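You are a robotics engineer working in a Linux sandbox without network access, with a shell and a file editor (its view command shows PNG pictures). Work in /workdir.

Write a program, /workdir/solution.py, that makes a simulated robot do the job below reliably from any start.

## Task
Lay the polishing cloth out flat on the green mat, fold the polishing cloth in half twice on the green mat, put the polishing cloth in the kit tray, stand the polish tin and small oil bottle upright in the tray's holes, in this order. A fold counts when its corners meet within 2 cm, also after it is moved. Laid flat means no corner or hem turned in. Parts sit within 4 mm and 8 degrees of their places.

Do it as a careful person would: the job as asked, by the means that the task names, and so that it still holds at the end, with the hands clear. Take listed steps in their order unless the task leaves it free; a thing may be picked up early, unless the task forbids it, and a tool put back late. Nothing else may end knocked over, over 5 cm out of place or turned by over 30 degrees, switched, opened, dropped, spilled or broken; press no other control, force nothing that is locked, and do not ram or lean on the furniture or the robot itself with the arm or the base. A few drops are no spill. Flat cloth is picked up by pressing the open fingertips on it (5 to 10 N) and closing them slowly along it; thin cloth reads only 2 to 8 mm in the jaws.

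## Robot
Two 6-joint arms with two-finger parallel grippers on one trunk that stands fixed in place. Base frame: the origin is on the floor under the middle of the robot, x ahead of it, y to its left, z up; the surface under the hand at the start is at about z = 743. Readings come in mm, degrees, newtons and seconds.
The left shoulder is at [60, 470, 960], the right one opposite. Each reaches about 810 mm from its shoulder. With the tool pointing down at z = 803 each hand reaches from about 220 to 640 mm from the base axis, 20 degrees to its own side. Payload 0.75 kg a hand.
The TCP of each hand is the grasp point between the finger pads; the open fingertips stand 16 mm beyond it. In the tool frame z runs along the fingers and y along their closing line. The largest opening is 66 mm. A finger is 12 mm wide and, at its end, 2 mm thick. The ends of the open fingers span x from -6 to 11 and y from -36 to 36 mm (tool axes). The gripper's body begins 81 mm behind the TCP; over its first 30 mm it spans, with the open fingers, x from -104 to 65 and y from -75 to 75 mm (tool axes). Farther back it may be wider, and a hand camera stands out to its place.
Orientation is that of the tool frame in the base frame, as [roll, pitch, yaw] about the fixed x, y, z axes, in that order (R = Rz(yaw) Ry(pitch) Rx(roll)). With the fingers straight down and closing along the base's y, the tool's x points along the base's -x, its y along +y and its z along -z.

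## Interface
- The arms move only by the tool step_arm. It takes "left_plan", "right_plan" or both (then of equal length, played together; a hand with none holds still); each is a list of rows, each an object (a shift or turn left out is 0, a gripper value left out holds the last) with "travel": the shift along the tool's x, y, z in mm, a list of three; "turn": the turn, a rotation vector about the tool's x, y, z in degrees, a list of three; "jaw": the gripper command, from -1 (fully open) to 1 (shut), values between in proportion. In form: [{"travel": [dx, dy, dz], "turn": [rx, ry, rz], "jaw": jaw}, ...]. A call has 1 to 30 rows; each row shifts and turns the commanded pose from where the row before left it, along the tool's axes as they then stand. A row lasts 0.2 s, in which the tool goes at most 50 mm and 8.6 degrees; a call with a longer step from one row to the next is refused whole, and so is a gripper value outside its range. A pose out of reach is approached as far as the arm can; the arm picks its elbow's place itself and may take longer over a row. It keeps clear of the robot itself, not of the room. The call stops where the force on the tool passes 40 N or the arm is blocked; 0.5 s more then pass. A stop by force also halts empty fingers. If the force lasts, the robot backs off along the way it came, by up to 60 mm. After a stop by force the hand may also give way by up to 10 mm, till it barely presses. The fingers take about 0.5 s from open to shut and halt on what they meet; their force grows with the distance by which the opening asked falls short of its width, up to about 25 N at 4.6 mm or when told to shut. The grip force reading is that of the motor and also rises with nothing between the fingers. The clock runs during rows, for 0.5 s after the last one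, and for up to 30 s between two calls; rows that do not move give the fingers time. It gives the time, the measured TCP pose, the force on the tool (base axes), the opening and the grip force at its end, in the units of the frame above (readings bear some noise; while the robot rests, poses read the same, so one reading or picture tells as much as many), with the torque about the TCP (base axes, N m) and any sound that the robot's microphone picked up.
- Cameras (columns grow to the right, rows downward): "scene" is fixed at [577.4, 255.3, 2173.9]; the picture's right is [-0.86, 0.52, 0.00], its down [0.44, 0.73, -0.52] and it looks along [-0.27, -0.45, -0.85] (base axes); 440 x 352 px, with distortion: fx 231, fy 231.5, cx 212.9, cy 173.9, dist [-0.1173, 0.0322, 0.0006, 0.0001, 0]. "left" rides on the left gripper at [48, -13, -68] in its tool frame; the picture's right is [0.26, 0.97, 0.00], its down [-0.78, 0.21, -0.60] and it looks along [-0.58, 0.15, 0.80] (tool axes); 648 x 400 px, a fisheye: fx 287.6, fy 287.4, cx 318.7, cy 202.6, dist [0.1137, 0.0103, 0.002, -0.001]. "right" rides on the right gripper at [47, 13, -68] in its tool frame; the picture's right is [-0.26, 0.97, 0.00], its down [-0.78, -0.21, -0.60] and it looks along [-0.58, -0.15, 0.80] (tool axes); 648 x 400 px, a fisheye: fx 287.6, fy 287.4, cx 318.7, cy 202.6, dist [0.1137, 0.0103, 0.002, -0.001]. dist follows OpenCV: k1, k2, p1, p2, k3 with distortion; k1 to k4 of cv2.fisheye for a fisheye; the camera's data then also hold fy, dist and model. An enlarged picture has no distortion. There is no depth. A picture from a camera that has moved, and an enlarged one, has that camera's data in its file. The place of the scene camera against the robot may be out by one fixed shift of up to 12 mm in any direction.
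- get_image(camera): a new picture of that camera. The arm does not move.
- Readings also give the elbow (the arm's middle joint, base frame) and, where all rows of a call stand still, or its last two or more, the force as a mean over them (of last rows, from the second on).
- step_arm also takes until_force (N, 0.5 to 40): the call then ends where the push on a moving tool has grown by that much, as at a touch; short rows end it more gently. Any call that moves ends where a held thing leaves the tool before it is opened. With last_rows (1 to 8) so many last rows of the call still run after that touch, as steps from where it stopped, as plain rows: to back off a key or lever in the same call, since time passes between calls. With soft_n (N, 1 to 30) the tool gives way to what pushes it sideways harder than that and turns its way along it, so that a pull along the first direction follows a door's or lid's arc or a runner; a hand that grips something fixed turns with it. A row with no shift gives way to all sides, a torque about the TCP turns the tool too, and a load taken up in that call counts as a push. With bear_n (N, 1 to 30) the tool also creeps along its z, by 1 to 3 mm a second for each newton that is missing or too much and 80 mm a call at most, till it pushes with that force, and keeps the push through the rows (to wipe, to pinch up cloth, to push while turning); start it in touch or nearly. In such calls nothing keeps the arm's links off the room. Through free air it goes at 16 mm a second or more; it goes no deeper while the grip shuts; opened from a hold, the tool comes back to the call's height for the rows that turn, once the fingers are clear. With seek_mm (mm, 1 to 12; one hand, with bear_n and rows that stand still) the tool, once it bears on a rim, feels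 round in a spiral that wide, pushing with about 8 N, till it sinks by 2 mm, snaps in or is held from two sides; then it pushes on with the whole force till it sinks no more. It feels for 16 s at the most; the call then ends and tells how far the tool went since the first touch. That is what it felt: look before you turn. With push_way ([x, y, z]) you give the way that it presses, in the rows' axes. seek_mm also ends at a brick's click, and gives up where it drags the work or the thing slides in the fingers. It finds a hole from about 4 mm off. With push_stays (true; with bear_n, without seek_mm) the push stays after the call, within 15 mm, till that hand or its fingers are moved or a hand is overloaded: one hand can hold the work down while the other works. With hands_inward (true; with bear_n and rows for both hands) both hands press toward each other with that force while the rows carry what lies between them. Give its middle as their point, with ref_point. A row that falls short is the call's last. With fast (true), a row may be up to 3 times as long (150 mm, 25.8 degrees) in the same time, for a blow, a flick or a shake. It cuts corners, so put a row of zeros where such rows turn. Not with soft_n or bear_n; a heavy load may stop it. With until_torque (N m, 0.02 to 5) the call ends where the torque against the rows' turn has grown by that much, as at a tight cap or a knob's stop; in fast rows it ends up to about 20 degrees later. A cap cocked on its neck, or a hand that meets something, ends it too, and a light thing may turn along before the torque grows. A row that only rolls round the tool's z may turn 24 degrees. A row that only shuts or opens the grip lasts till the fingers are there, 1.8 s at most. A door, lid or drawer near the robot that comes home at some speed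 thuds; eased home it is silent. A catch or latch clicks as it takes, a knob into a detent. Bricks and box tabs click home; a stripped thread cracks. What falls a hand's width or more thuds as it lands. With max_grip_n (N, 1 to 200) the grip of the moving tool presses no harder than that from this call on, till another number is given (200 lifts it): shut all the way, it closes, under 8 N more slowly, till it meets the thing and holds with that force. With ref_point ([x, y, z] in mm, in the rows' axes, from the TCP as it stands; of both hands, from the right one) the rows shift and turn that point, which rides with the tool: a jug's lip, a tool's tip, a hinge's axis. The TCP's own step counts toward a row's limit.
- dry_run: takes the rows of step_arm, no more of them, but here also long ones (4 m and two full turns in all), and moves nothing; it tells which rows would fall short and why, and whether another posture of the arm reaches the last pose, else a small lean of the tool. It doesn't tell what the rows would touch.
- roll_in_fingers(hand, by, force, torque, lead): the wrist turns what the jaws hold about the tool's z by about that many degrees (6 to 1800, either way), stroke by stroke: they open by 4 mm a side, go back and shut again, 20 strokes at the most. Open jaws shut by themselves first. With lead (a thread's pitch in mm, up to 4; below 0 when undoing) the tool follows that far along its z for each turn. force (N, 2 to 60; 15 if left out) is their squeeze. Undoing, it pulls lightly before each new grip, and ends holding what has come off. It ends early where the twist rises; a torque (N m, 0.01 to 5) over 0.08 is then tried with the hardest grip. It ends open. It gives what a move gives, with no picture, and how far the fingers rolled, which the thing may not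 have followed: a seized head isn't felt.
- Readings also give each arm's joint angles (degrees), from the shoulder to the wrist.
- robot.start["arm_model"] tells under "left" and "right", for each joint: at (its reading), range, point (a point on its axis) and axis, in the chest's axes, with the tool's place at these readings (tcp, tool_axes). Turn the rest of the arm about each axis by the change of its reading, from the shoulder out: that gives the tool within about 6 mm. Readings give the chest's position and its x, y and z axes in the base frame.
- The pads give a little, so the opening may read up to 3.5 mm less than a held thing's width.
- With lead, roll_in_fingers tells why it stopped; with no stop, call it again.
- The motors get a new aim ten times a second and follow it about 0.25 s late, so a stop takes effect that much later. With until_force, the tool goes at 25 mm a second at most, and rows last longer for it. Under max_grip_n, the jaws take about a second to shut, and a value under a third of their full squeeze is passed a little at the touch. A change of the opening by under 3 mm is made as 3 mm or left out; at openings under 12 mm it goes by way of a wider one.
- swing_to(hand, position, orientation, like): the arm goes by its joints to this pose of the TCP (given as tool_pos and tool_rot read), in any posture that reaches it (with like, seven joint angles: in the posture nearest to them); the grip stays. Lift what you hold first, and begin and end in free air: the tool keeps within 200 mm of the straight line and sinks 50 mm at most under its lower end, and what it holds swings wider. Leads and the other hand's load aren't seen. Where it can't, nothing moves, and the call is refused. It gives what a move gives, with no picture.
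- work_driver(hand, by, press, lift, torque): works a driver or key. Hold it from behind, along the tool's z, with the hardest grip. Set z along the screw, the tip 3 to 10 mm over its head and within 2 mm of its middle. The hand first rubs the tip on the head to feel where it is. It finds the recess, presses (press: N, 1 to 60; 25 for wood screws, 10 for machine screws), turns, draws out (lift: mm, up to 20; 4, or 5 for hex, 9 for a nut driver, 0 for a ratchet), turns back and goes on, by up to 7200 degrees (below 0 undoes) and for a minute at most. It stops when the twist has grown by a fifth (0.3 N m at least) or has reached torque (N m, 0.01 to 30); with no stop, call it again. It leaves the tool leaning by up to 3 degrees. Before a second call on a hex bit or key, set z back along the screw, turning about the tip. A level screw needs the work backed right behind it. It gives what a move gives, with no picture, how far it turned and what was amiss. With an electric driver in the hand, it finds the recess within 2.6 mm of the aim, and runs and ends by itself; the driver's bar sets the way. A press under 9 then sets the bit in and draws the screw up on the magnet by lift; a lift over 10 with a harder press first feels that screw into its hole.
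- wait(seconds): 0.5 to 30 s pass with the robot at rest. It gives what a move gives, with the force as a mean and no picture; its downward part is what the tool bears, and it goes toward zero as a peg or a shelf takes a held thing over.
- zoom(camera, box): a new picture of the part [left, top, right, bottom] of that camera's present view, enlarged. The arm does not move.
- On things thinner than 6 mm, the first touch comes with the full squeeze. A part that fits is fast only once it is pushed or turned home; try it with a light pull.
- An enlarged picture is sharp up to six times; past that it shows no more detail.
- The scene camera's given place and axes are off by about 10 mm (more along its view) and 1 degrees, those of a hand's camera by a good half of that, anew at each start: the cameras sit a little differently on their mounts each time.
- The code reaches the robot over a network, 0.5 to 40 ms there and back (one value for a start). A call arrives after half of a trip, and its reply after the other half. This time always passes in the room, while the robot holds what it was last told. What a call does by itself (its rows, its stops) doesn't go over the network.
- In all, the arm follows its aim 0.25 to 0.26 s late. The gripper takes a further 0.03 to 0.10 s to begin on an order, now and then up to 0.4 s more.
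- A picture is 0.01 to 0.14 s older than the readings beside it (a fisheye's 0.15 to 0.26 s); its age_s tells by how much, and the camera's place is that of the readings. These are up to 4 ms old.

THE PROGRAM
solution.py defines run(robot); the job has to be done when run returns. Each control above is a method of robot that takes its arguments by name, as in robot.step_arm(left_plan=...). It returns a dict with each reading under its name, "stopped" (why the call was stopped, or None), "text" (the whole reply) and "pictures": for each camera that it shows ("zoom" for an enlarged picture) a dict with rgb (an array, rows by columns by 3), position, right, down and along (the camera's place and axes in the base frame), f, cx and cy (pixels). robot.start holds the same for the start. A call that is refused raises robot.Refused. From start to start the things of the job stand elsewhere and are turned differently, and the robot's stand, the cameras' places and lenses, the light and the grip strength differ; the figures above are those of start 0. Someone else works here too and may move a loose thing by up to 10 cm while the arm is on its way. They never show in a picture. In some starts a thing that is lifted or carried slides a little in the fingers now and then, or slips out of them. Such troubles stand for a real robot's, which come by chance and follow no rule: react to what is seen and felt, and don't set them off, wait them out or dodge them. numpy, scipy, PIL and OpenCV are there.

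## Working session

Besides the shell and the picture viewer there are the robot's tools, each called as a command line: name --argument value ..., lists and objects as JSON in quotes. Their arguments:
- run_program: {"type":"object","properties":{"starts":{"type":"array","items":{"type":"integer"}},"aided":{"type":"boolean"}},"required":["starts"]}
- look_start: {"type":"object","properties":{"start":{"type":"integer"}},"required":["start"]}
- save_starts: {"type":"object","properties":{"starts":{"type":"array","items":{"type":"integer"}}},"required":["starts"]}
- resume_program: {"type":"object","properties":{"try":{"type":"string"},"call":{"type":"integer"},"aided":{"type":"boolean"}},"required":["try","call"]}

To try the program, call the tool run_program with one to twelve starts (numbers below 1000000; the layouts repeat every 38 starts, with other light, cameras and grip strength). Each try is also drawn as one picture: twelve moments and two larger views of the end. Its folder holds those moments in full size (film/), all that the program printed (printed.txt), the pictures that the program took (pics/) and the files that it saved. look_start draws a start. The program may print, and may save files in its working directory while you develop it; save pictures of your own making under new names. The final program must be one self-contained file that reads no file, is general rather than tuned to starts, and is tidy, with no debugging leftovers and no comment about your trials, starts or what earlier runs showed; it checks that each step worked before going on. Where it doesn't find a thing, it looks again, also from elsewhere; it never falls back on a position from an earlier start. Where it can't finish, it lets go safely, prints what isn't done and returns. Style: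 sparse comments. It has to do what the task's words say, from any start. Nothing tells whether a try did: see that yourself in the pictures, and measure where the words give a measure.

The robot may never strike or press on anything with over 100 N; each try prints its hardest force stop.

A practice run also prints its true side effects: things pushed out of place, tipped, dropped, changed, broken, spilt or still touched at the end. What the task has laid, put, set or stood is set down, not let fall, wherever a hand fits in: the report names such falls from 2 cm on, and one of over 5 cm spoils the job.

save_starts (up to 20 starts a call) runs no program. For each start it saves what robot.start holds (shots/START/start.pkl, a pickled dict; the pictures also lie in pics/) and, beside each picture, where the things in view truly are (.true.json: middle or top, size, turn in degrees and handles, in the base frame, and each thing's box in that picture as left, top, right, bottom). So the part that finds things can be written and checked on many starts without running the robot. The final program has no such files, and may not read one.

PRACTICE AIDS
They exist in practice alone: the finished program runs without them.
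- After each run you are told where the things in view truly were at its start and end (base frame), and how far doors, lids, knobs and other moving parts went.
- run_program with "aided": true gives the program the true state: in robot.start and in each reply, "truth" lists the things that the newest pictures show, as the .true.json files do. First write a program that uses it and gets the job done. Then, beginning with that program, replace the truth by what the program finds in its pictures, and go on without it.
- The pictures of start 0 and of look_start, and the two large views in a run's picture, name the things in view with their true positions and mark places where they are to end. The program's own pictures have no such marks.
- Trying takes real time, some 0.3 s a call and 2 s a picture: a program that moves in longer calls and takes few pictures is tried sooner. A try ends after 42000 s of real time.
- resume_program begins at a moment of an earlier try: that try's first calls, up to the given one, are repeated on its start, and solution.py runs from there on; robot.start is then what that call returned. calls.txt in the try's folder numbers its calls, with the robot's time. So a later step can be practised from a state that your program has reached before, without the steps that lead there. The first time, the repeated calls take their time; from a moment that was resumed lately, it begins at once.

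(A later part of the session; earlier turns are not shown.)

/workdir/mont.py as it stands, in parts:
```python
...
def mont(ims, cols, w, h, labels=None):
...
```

View /workdir/pics/m_scene0.png

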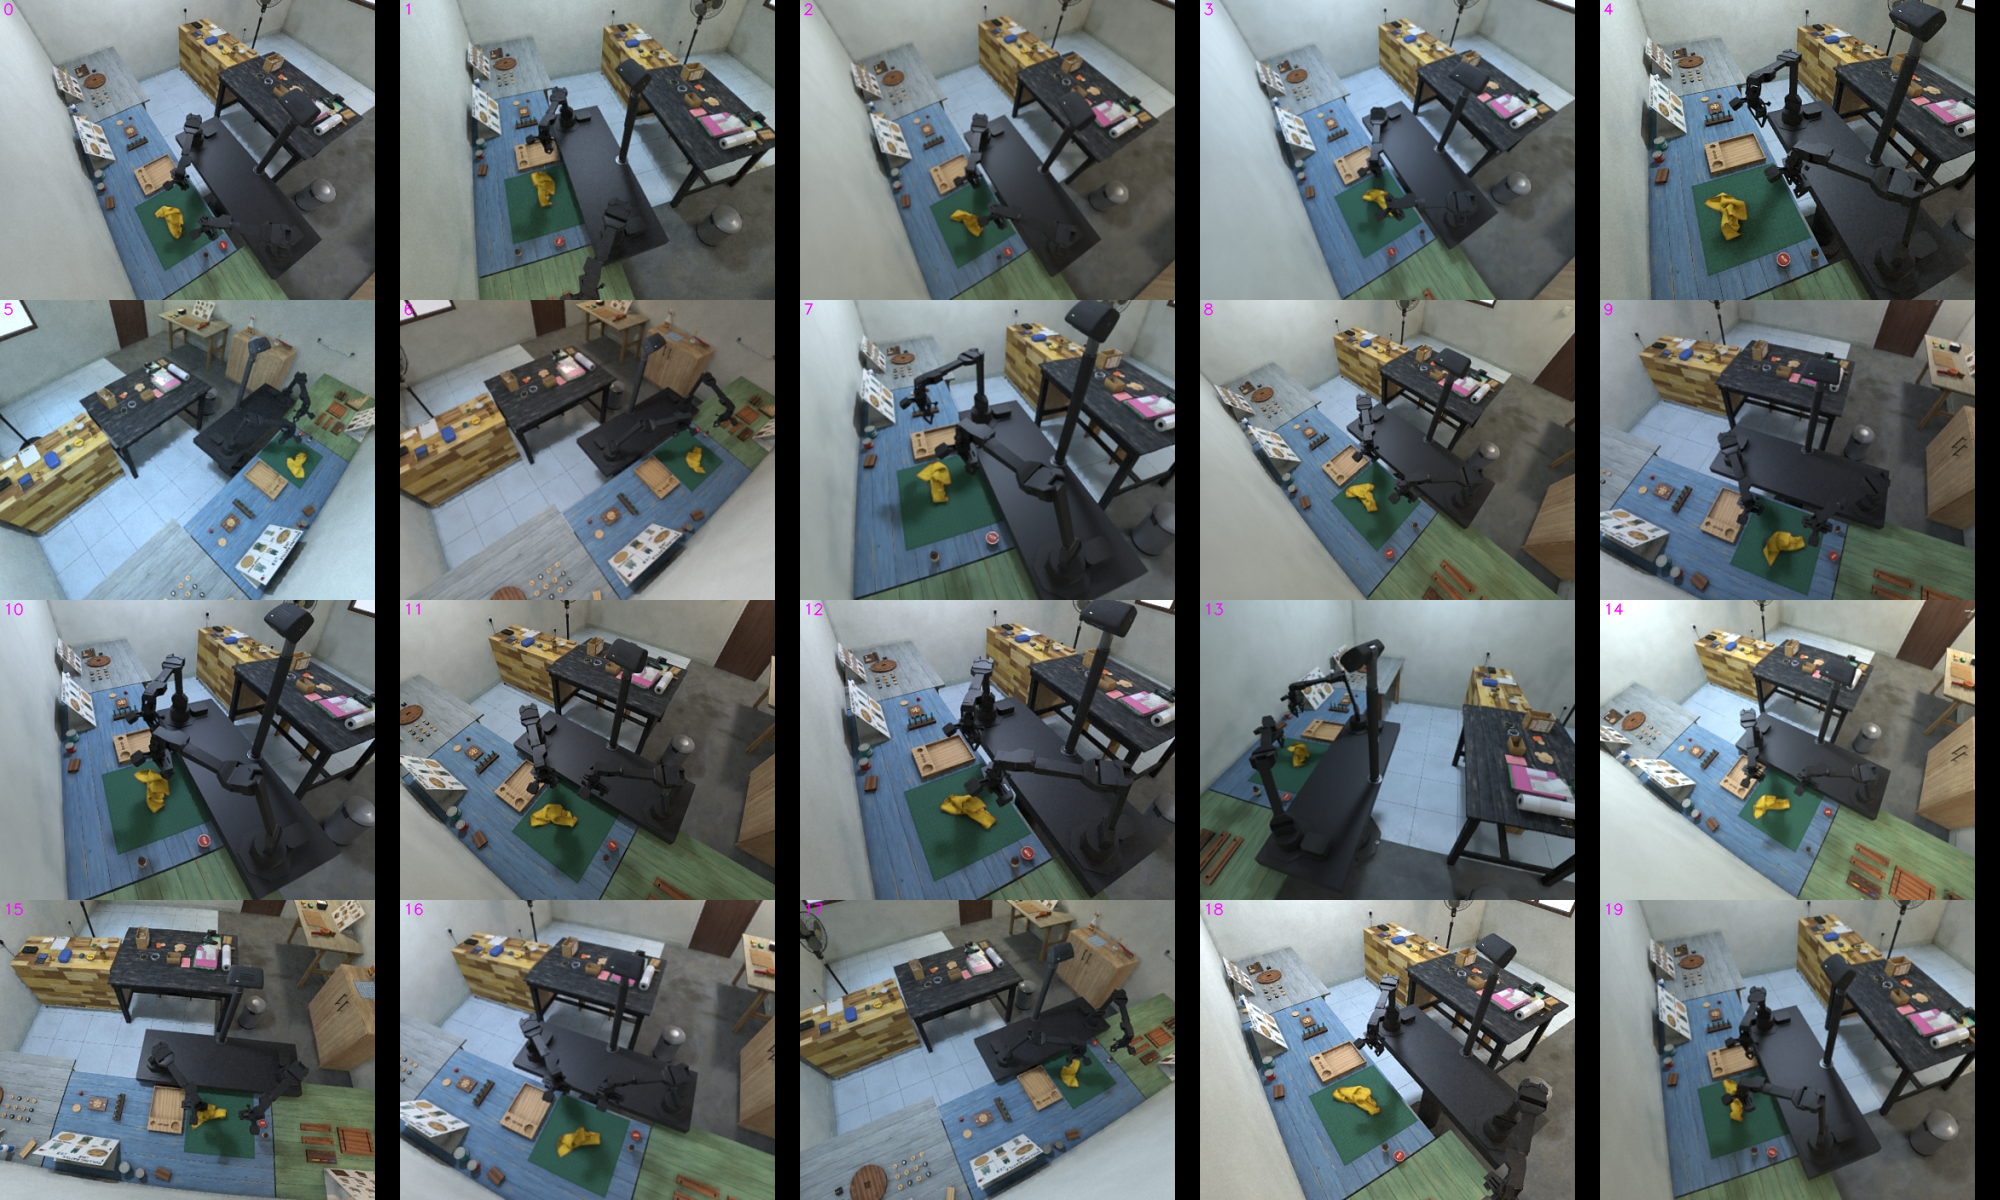

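View /workdir/pics/m_right0.png

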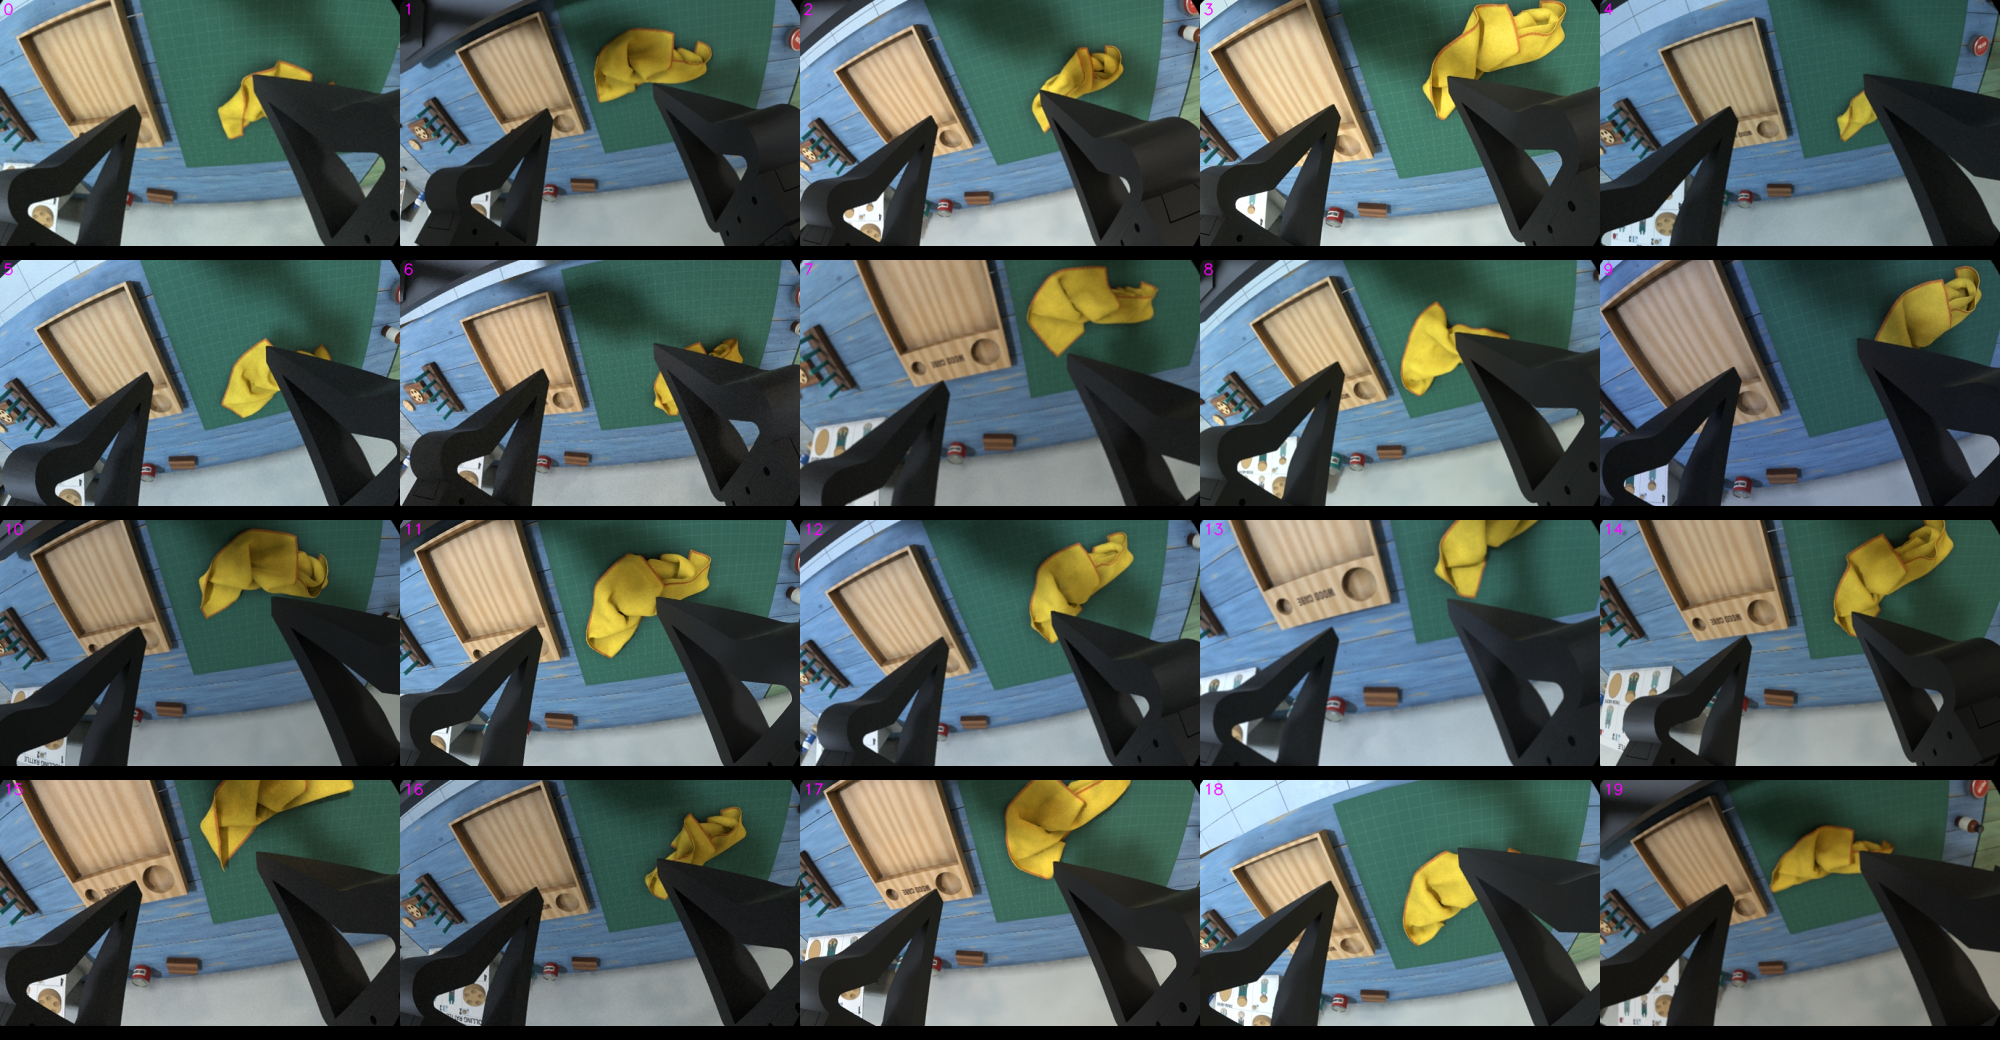

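```bash
cd /workdir && cat > summ.py <<'E'
import pickle, json, numpy as np
for i in range(38):
    s=pickle.load(open(f'shots/{i}/start.pkl','rb'))
    T={}
    for c in ['scene','left','right']:
        for t in json.load(open(f'shots/{i}/pics/000_{c}.true.json'))['things']:
            T[t['name']+('_top' if 'top' in t else '')]=t
    f=lambda v:[int(x) for x in v]
    m=np.array(T['green mat_top']['top'])
    print(i,'mat',f(m[:2]),T['green mat_top']['yaw'],'tray',f((T['kit tray']['centre']-m)[:2]),T['kit tray']['yaw'],'tin',f((T['polish tin']['centre']-m)[:2]),'bot',f((T['small oil bottle']['centre']-m)[:2]),'cl',f((T['polishing cloth']['centre']-m)[:2]),'cam',f(s['pictures']['scene']['position']))
E
python3 summ.py
```

```text
0 mat [493, -19] -90.0 tray [-40, -385] -90.0 tin [-180, 299] bot [-45, 290] cl [34, -12] cam [577, 255, 2173]
1 mat [393, 81] -90.0 tray [-40, -385] -90.0 tin [-42, 310] bot [202, 305] cl [-23, -66] cam [343, 818, 2157]
2 mat [443, 31] -90.0 tray [-40, -385] -90.0 tin [-115, 310] bot [-44, 308] cl [18, 7] cam [482, 296, 2208]
3 mat [443, 131] -90.0 tray [-40, -385] -90.0 tin [54, 291] bot [-181, 292] cl [-63, -21] cam [554, 447, 2103]
4 mat [493, -19] -90.0 tray [-40, -385] -90.0 tin [-74, 292] bot [-200, 320] cl [83, 7] cam [576, 630, 1768]
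5 mat [493, -19] -90.0 tray [-40, -385] -90.0 tin [-66, 311] bot [35, 295] cl [89, -24] cam [498, -1439, 2324]
6 mat [443, 131] -90.0 tray [-40, -385] -90.0 tin [-139, 312] bot [-53, 328] cl [51, 38] cam [633, -1177, 2292]
7 mat [393, -69] -90.0 tray [-40, -385] -90.0 tin [-142, 311] bot [111, 315] cl [26, -71] cam [421, 662, 1757]
8 mat [443, 31] -90.0 tray [-40, -385] -90.0 tin [180, 303] bot [-61, 310] cl [41, -81] cam [704, 322, 2031]
9 mat [443, 31] -90.0 tray [-40, -385] -90.0 tin [-21, 323] bot [-183, 307] cl [10, 25] cam [710, 116, 2167]
10 mat [393, -19] -90.0 tray [-40, -385] -90.0 tin [-146, 326] bot [135, 318] cl [-20, -21] cam [493, 659, 1767]
11 mat [393, 31] -90.0 tray [-40, -385] -90.0 tin [-38, 293] bot [41, 296] cl [8, -77] cam [668, 301, 2008]
12 mat [443, 31] -90.0 tray [-40, -385] -90.0 tin [-156, 312] bot [-87, 320] cl [-39, 13] cam [638, 608, 1762]
13 mat [393, -69] -90.0 tray [-40, -385] -90.0 tin [-118, 287] bot [77, 311] cl [14, -77] cam [-474, 833, 1820]
14 mat [393, -19] -90.0 tray [-40, -385] -90.0 tin [-122, 314] bot [169, 301] cl [29, -60] cam [667, 153, 2113]
15 mat [393, 31] -90.0 tray [-40, -385] -90.0 tin [-8, 291] bot [75, 303] cl [-34, -84] cam [645, -244, 2314]
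16 mat [443, 31] -90.0 tray [-40, -385] -90.0 tin [-151, 294] bot [-68, 288] cl [0, -6] cam [706, 162, 2121]
17 mat [393, 81] -90.0 tray [-40, -385] -90.0 tin [-160, 314] bot [36, 308] cl [-34, -52] cam [677, -948, 2309]
18 mat [543, -69] -90.0 tray [-40, -385] -90.0 tin [-22, 349] bot [16, 277] cl [-21, -50] cam [820, 596, 2014]
19 mat [393, 81] -90.0 tray [-40, -385] -90.0 tin [-94, 317] bot [-6, 282] cl [15, -61] cam [429, 904, 2221]
20 mat [443, 81] -90.0 tray [-40, -385] -90.0 tin [175, 323] bot [-143, 297] cl [-11, -35] cam [706, 98, 2231]
21 mat [443, -69] -90.0 tray [-40, -385] -90.0 tin [-51, 303] bot [34, 300] cl [28, 45] cam [419, 731, 2305]
22 mat [393, -19] -90.0 tray [-40, -385] -90.0 tin [-66, 324] bot [62, 311] cl [-12, -57] cam [715, -1254, 2188]
23 mat [393, -19] -90.0 tray [-40, -385] -90.0 tin [100, 303] bot [-67, 292] cl [25, -80] cam [693, 560, 1640]
24 mat [393, -19] -90.0 tray [-40, -385] -90.0 tin [-95, 311] bot [80, 316] cl [-33, -49] cam [591, 171, 2163]Traceback (most recent call last):
  File "/workdir/summ.py", line 10, in <module>
    print(i,'mat',f(m[:2]),T['green mat_top']['yaw'],'tray',f((T['kit tray']['centre']-m)[:2]),T['kit tray']['yaw'],'tin',f((T['polish tin']['centre']-m)[:2]),'bot',f((T['small oil bottle']['centre']-m)[:2]),'cl',f((T['polishing cloth']['centre']-m)[:2]),'cam',f(s['pictures']['scene']['position']))
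                                                               ~^^^^^^^^^^^^
KeyError: 'kit tray'
```

```bash
cd /workdir && cat > summ.py <<'E'
import pickle, json, numpy as np
for i in range(25,38):
    s=pickle.load(open(f'shots/{i}/start.pkl','rb'))
    T={}
    for c in ['scene','left','right']:
        for t in json.load(open(f'shots/{i}/pics/000_{c}.true.json'))['things']:
            T[t['name']+('_top' if 'top' in t else '')]=t
    f=lambda v:[int(x) for x in v]
    m=np.array(T['green mat_top']['top'])
    g=lambda n: f((T[n]['centre']-m)[:2]) if n in T else None
    print(i,'mat',f(m[:2]),T['green mat_top']['yaw'],'tray',g('kit tray'),'tin',g('polish tin'),'bot',g('small oil bottle'),'cl',g('polishing cloth'),'cam',f(s['pictures']['scene']['position']), f(s['left_tool_pos']),f(s['right_tool_pos']))
allT={}
for i in range(38):
    T={}
    for c in ['scene','left','right']:
        for t in json.load(open(f'shots/{i}/pics/000_{c}.true.json'))['things']:
            T[t['name']+('_top' if 'top' in t else '')]=t
    m=np.array(T['green mat_top']['top']); m[2]=0
    for k,t in T.items():
        if 'centre' in t and 'size' in t: allT[k]=([int(x) for x in t['centre']-m],t['size'],t['foot_top_z'])
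for k,v in allT.items(): print(k,v)
E
python3 summ.py; cat shots/0/pics/000_left.json; ls shots/0/pics
```

```text
25 mat [493, 81] -90.0 tray None tin [-164, 307] bot [19, 290] cl [-34, 4] cam [746, -161, 2311] [354, 220, 1009] [281, -60, 1070]
26 mat [393, 131] -90.0 tray [-40, -385] tin [-113, 305] bot [113, 285] cl [-46, 5] cam [560, -1158, 2313] [345, 236, 1072] [286, -28, 1037]
27 mat [443, 31] -90.0 tray [-40, -385] tin [-142, 268] bot [111, 310] cl [8, 12] cam [736, -844, 2315] [320, 149, 1044] [314, -161, 1045]
28 mat [443, -19] -90.0 tray None tin [-69, 308] bot [70, 280] cl [53, -10] cam [607, 4, 2278] [336, 106, 1021] [261, -122, 1071]
{"position": [338.2, 147.4, 1044.4], "right": [-0.2524, 0.9675, 0.0197], "down": [0.7866, 0.1933, 0.5864], "along": [0.5635, 0.1635, -0.8098], "f": 287.6, "cx": 318.7, "cy": 202.6, "fy": 287.4, "dist": [0.1137, 0.0103, 0.002, -0.001], "model": "fisheye", "age_s": 0.189}000_left.json
000_left.png
000_left.true.json
000_right.json
000_right.png
000_right.true.json
000_scene.json
000_scene.png
000_scene.true.jsonTraceback (most recent call last):
  File "/workdir/summ.py", line 9, in <module>
    m=np.array(T['green mat_top']['top'])
               ~^^^^^^^^^^^^^^^^^
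KeyError: 'green mat_top'
```

View /workdir/shots/7/pics/000_right.png

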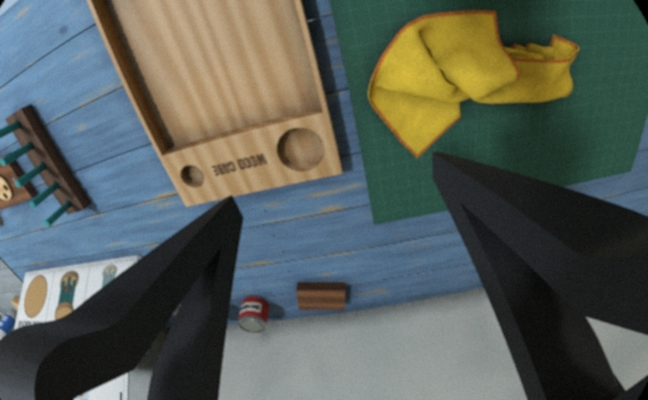

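```bash
cd /workdir && cat > summ.py <<'E'
import pickle, json, numpy as np
def load(i):
    T={}
    for c in ['scene','left','right']:
        for t in json.load(open(f'shots/{i}/pics/000_{c}.true.json'))['things']:
            T[t['name']+('_top' if 'top' in t else '')]=t
    return T
for i in range(25,38):
    s=pickle.load(open(f'shots/{i}/start.pkl','rb'))
    T=load(i)
    f=lambda v:[int(x) for x in v]
    m=np.array(T['green mat_top']['top']) if 'green mat_top' in T else np.zeros(3)
    g=lambda n: f((T[n]['centre']-m)[:2]) if n in T else None
    print(i,'mat',f(m[:2]),'tray',g('kit tray'),'tin',g('polish tin'),'bot',g('small oil bottle'),'cl',g('polishing cloth'),'cam',f(s['pictures']['scene']['position']), f(s['left_tool_pos']),f(s['right_tool_pos']))
allT={}
for i in range(38):
    T=load(i)
    if 'green mat_top' not in T: continue
    m=np.array(T['green mat_top']['top']); m[2]=0
    for k,t in T.items():
        if 'centre' in t and 'size' in t: allT[k]=([int(x) for x in t['centre']-m],t['size'],t['foot_top_z'])
for k,v in allT.items(): print(k,v)
E
python3 summ.py
```

```text
25 mat [493, 81] tray None tin [-164, 307] bot [19, 290] cl [-34, 4] cam [746, -161, 2311] [354, 220, 1009] [281, -60, 1070]
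26 mat [393, 131] tray [-40, -385] tin [-113, 305] bot [113, 285] cl [-46, 5] cam [560, -1158, 2313] [345, 236, 1072] [286, -28, 1037]
27 mat [443, 31] tray [-40, -385] tin [-142, 268] bot [111, 310] cl [8, 12] cam [736, -844, 2315] [320, 149, 1044] [314, -161, 1045]
28 mat [443, -19] tray None tin [-69, 308] bot [70, 280] cl [53, -10] cam [607, 4, 2278] [336, 106, 1021] [261, -122, 1071]
29 mat [0, 0] tray [453, -404] tin [315, 288] bot [534, 256] cl [488, -33] cam [557, 907, 1854] [347, 689, 973] [369, -194, 988]
30 mat [393, 81] tray [-40, -385] tin [-145, 291] bot [135, 299] cl [2, -2] cam [692, 251, 2049] [366, 259, 1011] [335, -109, 998]
31 mat [393, 81] tray [-40, -385] tin [-132, 306] bot [0, 308] cl [-5, -17] cam [-1066, 410, 2230] [348, 231, 1064] [342, -82, 980]
32 mat [443, -69] tray [-40, -385] tin [-106, 301] bot [43, 295] cl [-40, -30] cam [176, 365, 2253] [283, 59, 1045] [415, -324, 1011]
33 mat [493, -19] tray [-40, -385] tin [-129, 307] bot [171, 318] cl [36, -5] cam [582, 537, 2249] [346, 694, 1051] [305, -178, 1073]
34 mat [493, -19] tray [-40, -385] tin [-169, 311] bot [142, 288] cl [-29, 13] cam [-426, 1341, 1314] [345, 691, 977] [377, -176, 988]
35 mat [443, -69] tray [-40, -385] tin [-158, 328] bot [5, 292] cl [1, 8] cam [760, -332, 2286] [350, 33, 975] [458, -338, 1023]
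36 mat [443, 81] tray [-40, -385] tin [-12, 308] bot [105, 268] cl [-11, -92] cam [716, -2113, 1978] [366, 263, 1055] [281, -60, 1042]
37 mat [443, -19] tray [-40, -385] tin [-25, 292] bot [86, 288] cl [-5, -79] cam [592, 138, 2203] [342, 84, 1004] [387, -263, 1025]
polish tin ([-25, 292, 754], [55.0, 55.0, 28.0], [740.0, 768.0])
small oil bottle ([86, 288, 777], [32.0, 32.0, 75.0], [740.0, 815.0])
kit tray ([-40, -385, 755], [232.0, 310.0, 30.0], [740.0, 770.0])
four-slot shelf ([-10, 699, 746], [236.0, 52.0, 12.0], [740.0, 752.0])
three-slot shelf ([80, 699, 746], [236.0, 52.0, 12.0], [740.0, 752.0])
sample fob ([161, 638, 760], [42.0, 8.0, 20.0], [750.0, 770.0])
yellow sample disc ([209, 650, 773], [50.0, 50.0, 6.0], [747.0, 799.0])
red sample disc ([209, 708, 773], [50.0, 50.0, 6.0], [747.0, 799.0])
sample holder ([185, 709, 748], [210.0, 85.0, 16.0], [740.0, 756.0])
teak offcut ([375, -360, 751], [90.0, 60.0, 22.0], [740.0, 762.0])
```

View /workdir/pics/m_scene1.png

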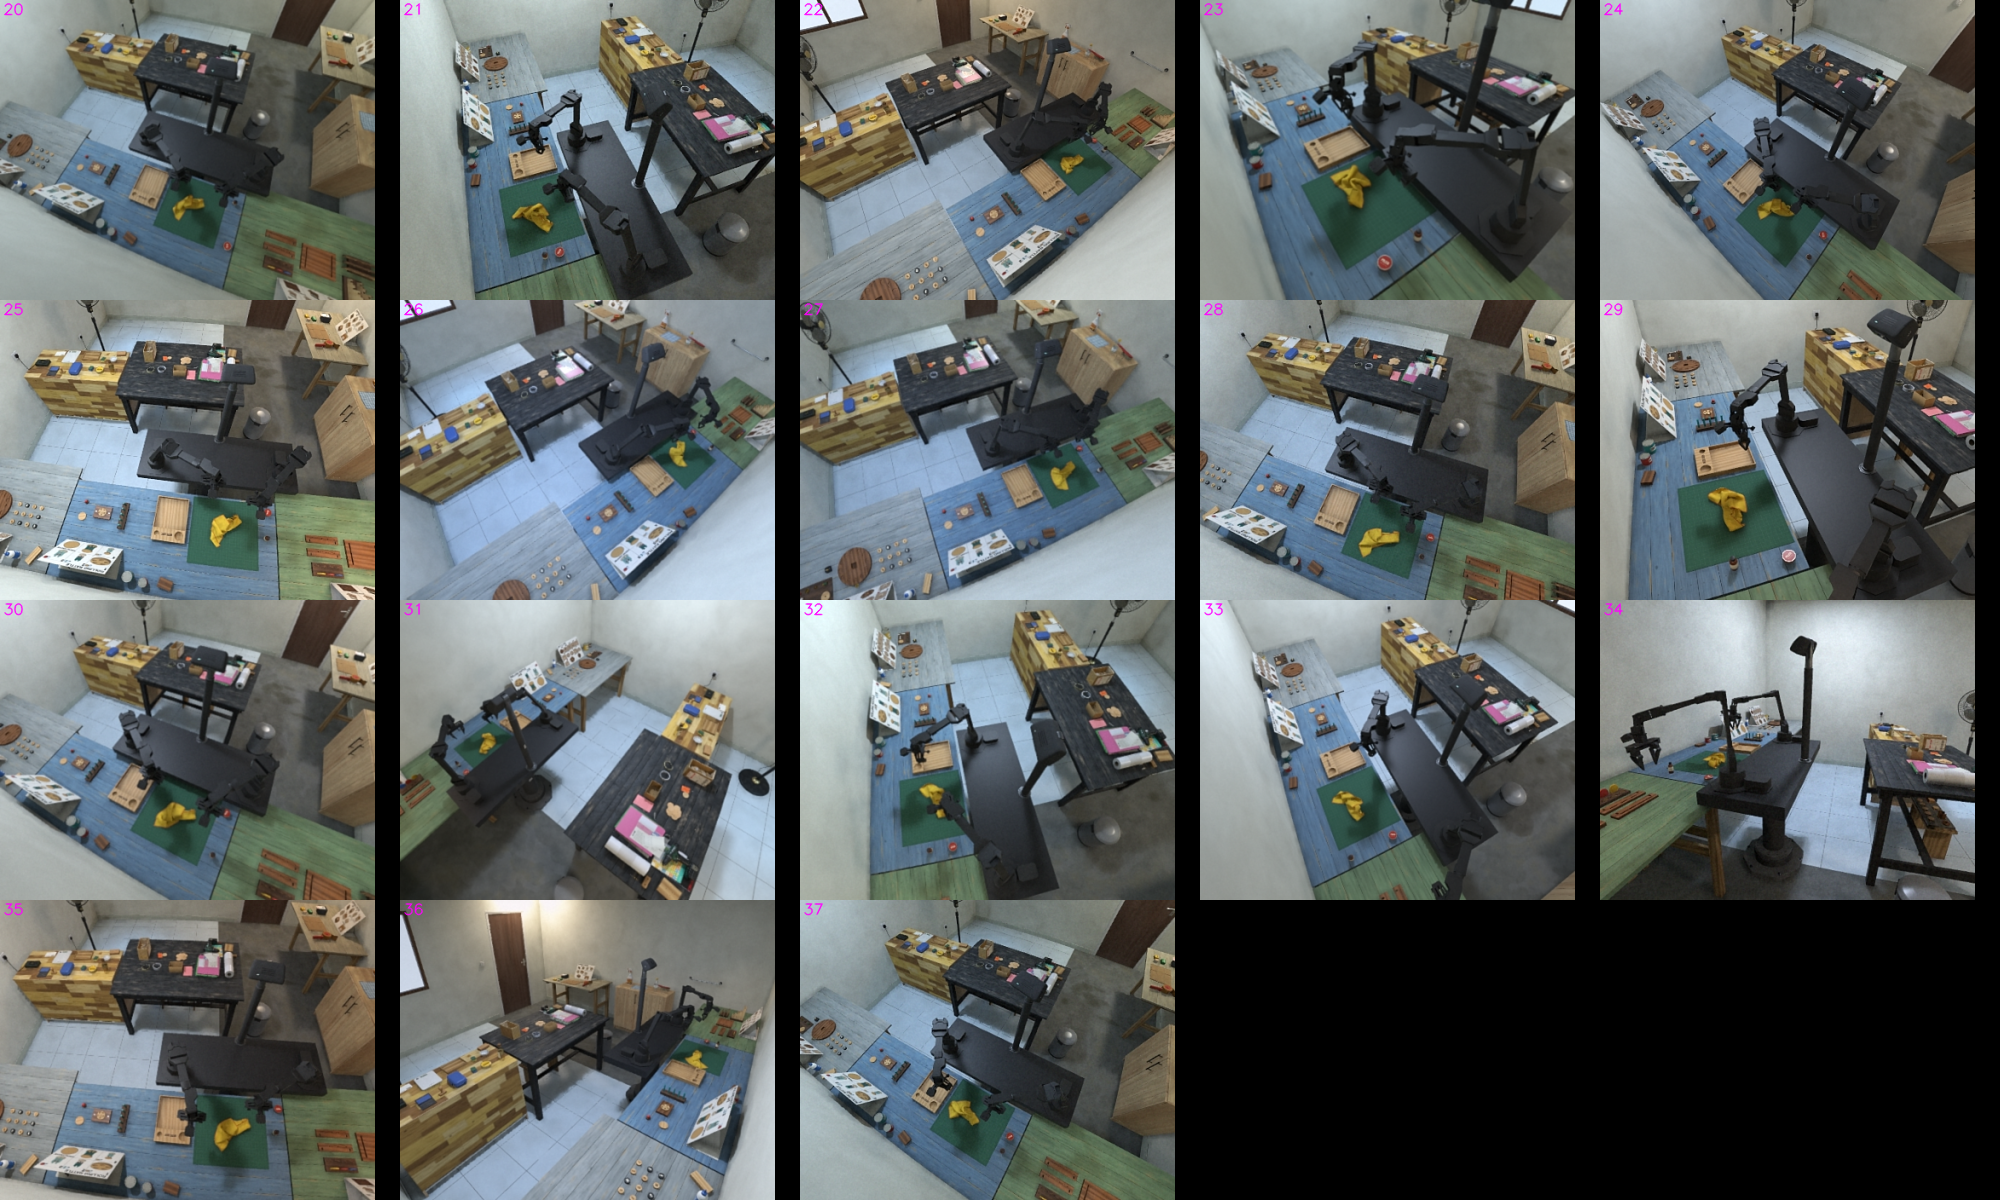

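```bash
mkdir -p /workdir/dev && cd /workdir && cat > dev/cam0.py <<'E'
import numpy as np, cv2, pickle, json
class Cam:
    def __init__(s,p):
        s.rgb=p.get('rgb'); s.p=np.array(p['position'],float)
        R=np.array([p['right'],p['down'],p['along']],float).T
        u,_,v=np.linalg.svd(R); s.R=u@v
        s.fx=p['f']; s.fy=p.get('fy',p['f']); s.cx=p['cx']; s.cy=p['cy']; s.model=p.get('model'); s.d=np.array(p.get('dist',[0]*5),float)
    def proj(s,P):
        q=(np.asarray(P,float)-s.p)@s.R
        x,y,z=q[...,0],q[...,1],q[...,2]
        if s.model=='fisheye':
            r=np.hypot(x,y)+1e-9; t=np.arctan2(r,z); t2=t*t; k=s.d
            td=t*(1+t2*(k[0]+t2*(k[1]+t2*(k[2]+t2*k[3]))))
            a,b=x/r*td,y/r*td
        else:
            a,b=x/z,y/z; r2=a*a+b*b; k=s.d
            g=1+r2*(k[0]+r2*(k[1]+r2*k[4]))
            a,b=a*g+2*k[2]*a*b+k[3]*(r2+2*a*a), b*g+k[2]*(r2+2*b*b)+2*k[3]*a*b
        return np.stack([s.fx*a+s.cx,s.fy*b+s.cy],-1)
def load(i):
    T={}
    for c in ['scene','left','right']:
        for t in json.load(open(f'/workdir/shots/{i}/pics/000_{c}.true.json'))['things']:
            T[t['name']+('_top' if 'top' in t else '')]=t
    return pickle.load(open(f'/workdir/shots/{i}/start.pkl','rb')),T
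def rect(c,sx,sy,z,n=40):
    P=[(-1,-1),(1,-1),(1,1),(-1,1),(-1,-1)]
    out=[]
    for a,b in zip(P,P[1:]):
        for t in np.linspace(0,1,n):
            out.append([c[0]+sx/2*(a[0]+(b[0]-a[0])*t),c[1]+sy/2*(a[1]+(b[1]-a[1])*t),z])
    return np.array(out)
E
cat > dev/ov.py <<'E'
import sys; sys.path.insert(0,'/workdir'); sys.path.insert(0,'/workdir/dev')
from cam0 import *; from mont import mont
ims=[]
for i in [0,2,9]:
    s,T=load(i)
    for c in ['left','right']:
        C=Cam(s['pictures'][c]); im=C.rgb[...,::-1].copy()
        for P in (rect(T['green mat_top']['top'],456,476,743),rect(T['kit tray']['centre'],310,232,770)):
            for u in C.proj(P): cv2.circle(im,(int(u[0]),int(u[1])),1,(0,0,255),-1)
        for u in C.proj(T['polishing cloth']['own_corners']): cv2.circle(im,(int(u[0]),int(u[1])),3,(255,0,255),-1)
        ims.append(im)
cv2.imwrite('/workdir/pics/ov.png',mont(ims,2,648,400))
E
python3 dev/ov.py
```

```text
(no output)
```

View /workdir/pics/ov.png

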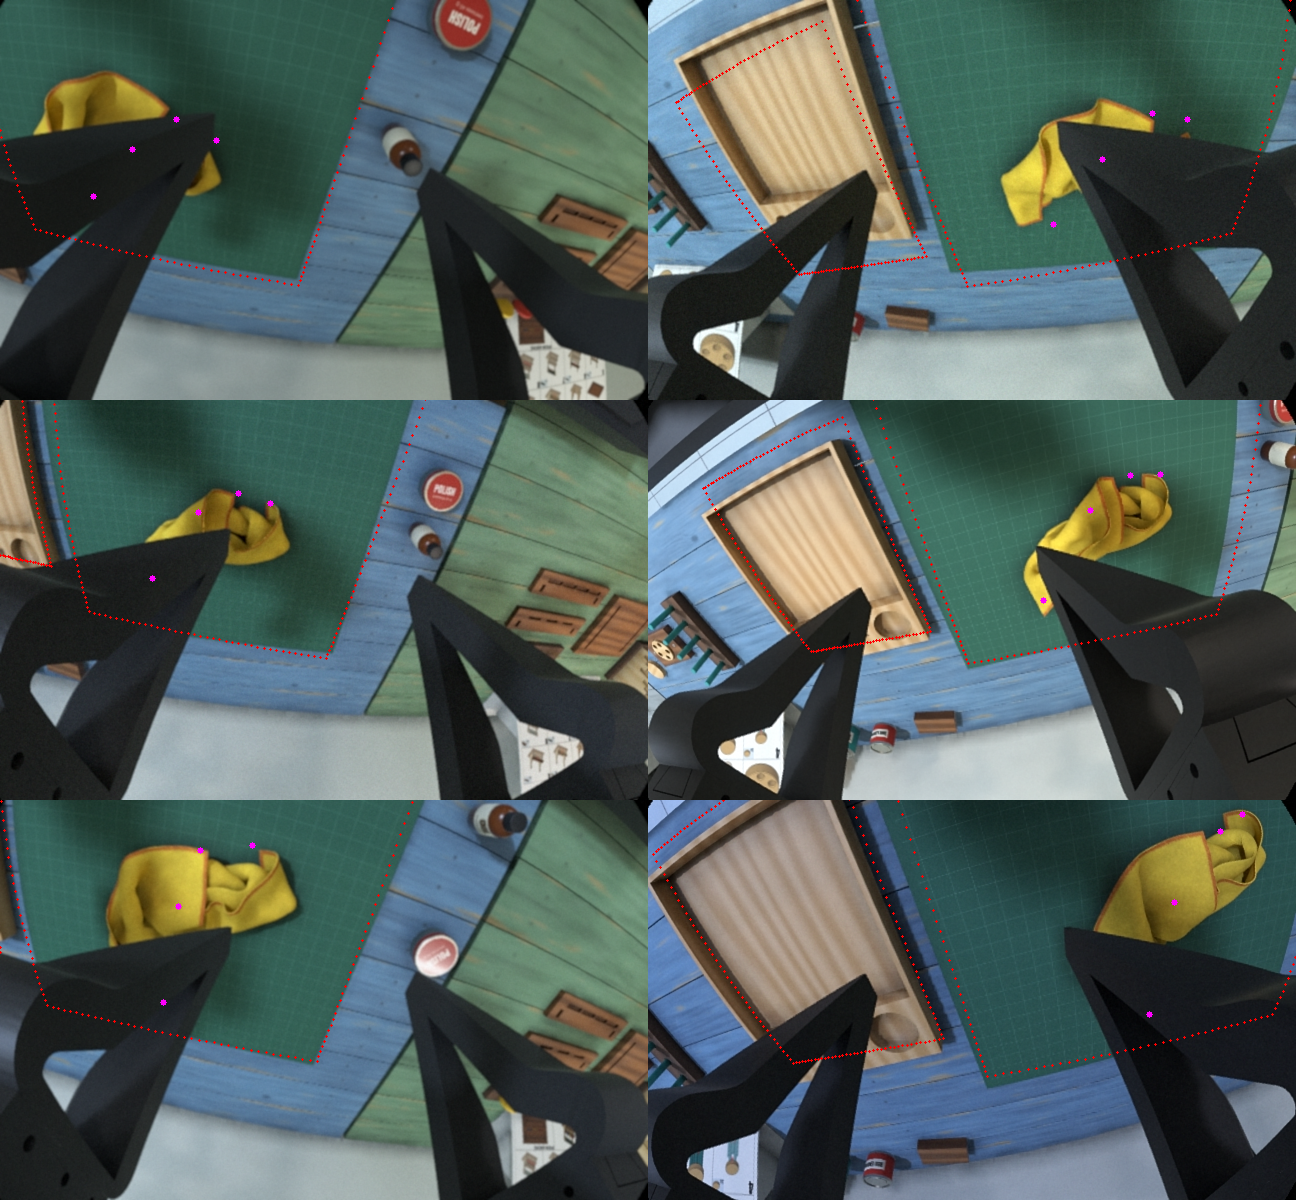

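```bash
cd /workdir && cat > solution.py <<'E'
import time, pickle, os
import numpy as np
from scipy.spatial.transform import Rotation as Rot

def pose(r,h):
    return np.array(r[h+'_tool_pos']), Rot.from_euler('xyz',r[h+'_tool_rot'],degrees=True).as_matrix()
def rows(p,R,p1,R1,v=40,w=7,n=None,jaw=None):
    rv=Rot.from_matrix(R.T@R1).as_rotvec()
    n=n or max(1,int(np.ceil(max(np.linalg.norm(p1-p)/v,np.degrees(np.linalg.norm(rv))/w))))
    out=[]
    for i in range(n):
        Ri=R@Rot.from_rotvec(rv*i/n).as_matrix()
        d={'travel':(Ri.T@(p1-p)/n).tolist(),'turn':np.degrees(rv/n).tolist()}
        if jaw is not None: d['jaw']=jaw
        out.append(d)
    return out
DOWN=np.diag([-1.,1,-1])
def run(robot):
    print(os.getcwd(), os.listdir('.'))
    print(robot.start.keys())
    print(robot.start.get('truth'))
    LOG=[]
    def call(name,**k):
        t=time.time(); r=getattr(robot,name)(**k)
        print(name,'real %.1f'%(time.time()-t),'clock',r.get('clock'),r.get('stopped'),list(r.get('pictures',{}).keys()),'R',r.get('right_tool_pos'),r.get('right_tool_rot'),r.get('right_wrist_force'),r.get('right_finger_gap'),'L',r.get('left_tool_pos'))
        LOG.append((name,k,r)); return r
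    r=call('step_arm',right_plan=[{}]); print(r['text']); print(r.keys())
    r=call('step_arm',right_plan=[{}])
    for i in range(3): r=call('step_arm',right_plan=[{'travel':[0,0,-10]}])
    for i in range(4): r=call('step_arm',right_plan=[{'travel':[0,0,1]}])
    for i in range(3): r=call('step_arm',right_plan=[{'travel':[0,0,10]}])
    for i in range(4): r=call('step_arm',right_plan=[{'travel':[0,1,0]}])
    r=call('step_arm',right_plan=[{'travel':[0,0,-25]}]*4,left_plan=[{'travel':[0,0,-25]}]*4)
    r=call('wait',seconds=1)
    r=call('get_image',camera='right'); print(r['text']); print(r.keys()); print(r.get('truth'))
    r=call('get_image',camera='left')
    r=call('zoom',camera='scene',box=[150,225,240,300]); print(r['text']); print({k:(v if k!='rgb' else v.shape) for k,v in r['pictures']['zoom'].items()})
    r=call('zoom',camera='right',box=[330,20,550,170]); print({k:(v if k!='rgb' else v.shape) for k,v in r['pictures']['zoom'].items()})
    r=call('zoom',camera='right',box=[0,0,648,400]); print({k:(v if k!='rgb' else v.shape) for k,v in r['pictures']['zoom'].items()})
    r=call('step_arm',right_plan=[{'jaw':1}])
    r=call('get_image',camera='right')
    r=call('step_arm',right_plan=[{'jaw':-1}])
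    p,R=pose(r,'right')
    r=call('step_arm',right_plan=rows(p,R,np.array([350,-150,790.]),DOWN))
    r=call('get_image',camera='right')
    for i in range(14):
        r=call('step_arm',right_plan=[{'travel':[0,0,4]}])
        if r['right_wrist_force'][2]>25: break
    r=call('get_image',camera='right')
    r=call('step_arm',right_plan=[{'travel':[0,0,-20]}]*3)
    r=call('step_arm',right_plan=[{'travel':[0,0,5]}]*15,until_force=5); print(r['text'])
    r=call('step_arm',right_plan=[{}]*5,bear_n=7); print(r['text'])
    r=call('step_arm',right_plan=[{}]*2)
    r=call('step_arm',right_plan=[{'travel':[0,0,-20]}]*3)
    r=call('dry_run',right_plan=[{'travel':[-400,0,0]}]); print(r)
    r=call('wait',seconds=10)
    pickle.dump(LOG,open('log.pkl','wb'))
E
```

```text
(no output)
```

run_program --starts '[0]' --aided true

```text
start 0: the program ran to its end; ended at 46 s after 48 calls; force stops 0; side effects: none; picture: runs/004_start0/film.png
truly, at the start (base frame, mm): polishing cloth middle [527.0, -31.0, 758.0], its own corners [[487.0, 74.0, 751.0], [524.0, -35.0, 744.0], [611.0, -105.0, 747.0], [472.0, 26.0, 749.0]], 24% lying open; green mat top [493.0, -19.0, 743.0], turned -90.0 degrees; kit tray top [414.0, -404.0, 745.0], turned -90.0 degrees; polish tin middle [313.0, 280.0, 754.0], turned -92.0 degrees; small oil bottle middle [448.0, 271.0, 777.0], turned 172.0 degrees; kit tray middle [453.0, -404.0, 755.0], turned -90.0 degrees
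truly, at the end (base frame, mm): polishing cloth middle [527.0, -31.0, 758.0], its own corners [[487.0, 74.0, 751.0], [524.0, -35.0, 744.0], [611.0, -105.0, 747.0], [472.0, 26.0, 749.0]], 24% lying open; green mat top [493.0, -19.0, 743.0], turned -90.0 degrees; kit tray top [414.0, -404.0, 745.0], turned -90.0 degrees; polish tin middle [313.0, 280.0, 754.0], turned -92.0 degrees; small oil bottle middle [448.0, 271.0, 777.0], turned 172.0 degrees; kit tray middle [453.0, -404.0, 755.0], turned -90.0 degrees

left_mean force: [-1.04, 0.66, -0.66]
left_ft_torque: [0.01, -0.07, 0.03]
left_finger_gap: 66.0
left_grip_force: 0.1
left_joint angles: [43.5, 20.1, 0.0, 59.2, 0.1, 102.0, 43.4]
left_elbow: [175.0, 361.0, 1220.8]
right_tool_pos: [353.6, -147.1, 761.3]
right_tool_rot: [179.6, 0.5, 180.0]
right_wrist_force: [-5.5, -8.1, 13.7]
right_mean force: [-4.44, -4.9, 9.87]
right_ft_torque: [0.38, 0.28, 0.17]
right_finger_gap: 65.1
right_grip_force: 0.0
right_joint angles: [47.8, 34.9, 0.0, 99.7, -0.1, 44.7, 47.8]
right_elbow: [207.9, -306.9, 1172.0]
right joints allow a turn about the tool's z of: [120.0, -220.0]
chest position: [-0.3, -0.0, 959.9]
chest axes: [[1.0, 0.0, 0.0002], [0.0, 1.0, 0.0001], [-0.0002, -0.0001, 1.0]]
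step_arm real 0.5 clock 34.5 None [] R [353.6, -147.1, 761.3] [179.6, 0.5, 180.0] [-6.3, -6.8, 13.8] 65.1 L [385.4, 160.3, 1077.3]
step_arm real 0.6 clock 35.6 None [] R [350.2, -151.5, 804.2] [-179.3, -0.3, 180.0] [0.1, 0.1, -3.8] 66.0 L [385.4, 160.3, 1077.3]
dry_run real 0.1 clock None None [] R None None None None L None
{'stopped': None, 'text': 'right hand would fall short: row 1 (row 1: joint 2 at its end (1 is at the shoulder); short by 181.0 mm and 0.0 degrees; no clear posture reaches the last pose from here)', 'right hand would fall short': 'row 1 (row 1: joint 2 at its end (1 is at the shoulder); short by 181.0 mm and 0.0 degrees; no clear posture reaches the last pose from here)', 'truth': [{'name': 'polishing cloth', 'centre': [527.0, -31.0, 758.0], 'corners': [[610.0, -138.0, 755.0], [555.0, 87.0, 744.0], [487.0, 74.0, 751.0], [528.0, -156.0, 755.0]], 'top_z': 797.0, 'own_corners': [[487.0, 74.0, 751.0], [524.0, -35.0, 744.0], [611.0, -105.0, 747.0], [472.0, 26.0, 749.0]], 'lies_open': 0.24}, {'name': 'green mat', 'top': [493.0, -19.0, 743.0], 'size': [476.0, 456.0], 'yaw': -90.0}, {'name': 'kit tray', 'top': [414.0, -404.0, 745.0], 'size': [220.0, 220.0], 'yaw': -90.0}, {'name': 'polish tin', 'centre': [313.0, 280.0, 754.0], 'size': [55.0, 55.0, 28.0], 'yaw': -92.0, 'tilt': 0, 'foot_top_z': [740.0, 768.0]}, {'name': 'small oil bottle', 'centre': [448.0, 271.0, 777.0], 'size': [32.0, 32.0, 75.0], 'yaw': 172.0, 'tilt': 0, 'foot_top_z': [740.0, 815.0]}, {'name': 'kit tray', 'centre': [453.0, -404.0, 755.0], 'size': [232.0, 310.0, 30.0], 'yaw': -90.0, 'tilt': 0, 'foot_top_z': [740.0, 770.0]}], 'pictures': {}}
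wait real 4.7 clock 46.2 None [] R [350.4, -151.4, 805.2] [-179.3, -0.3, 180.0] [0.3, 0.8, -3.7] 66.0 L [385.4, 160.3, 1077.3]
```

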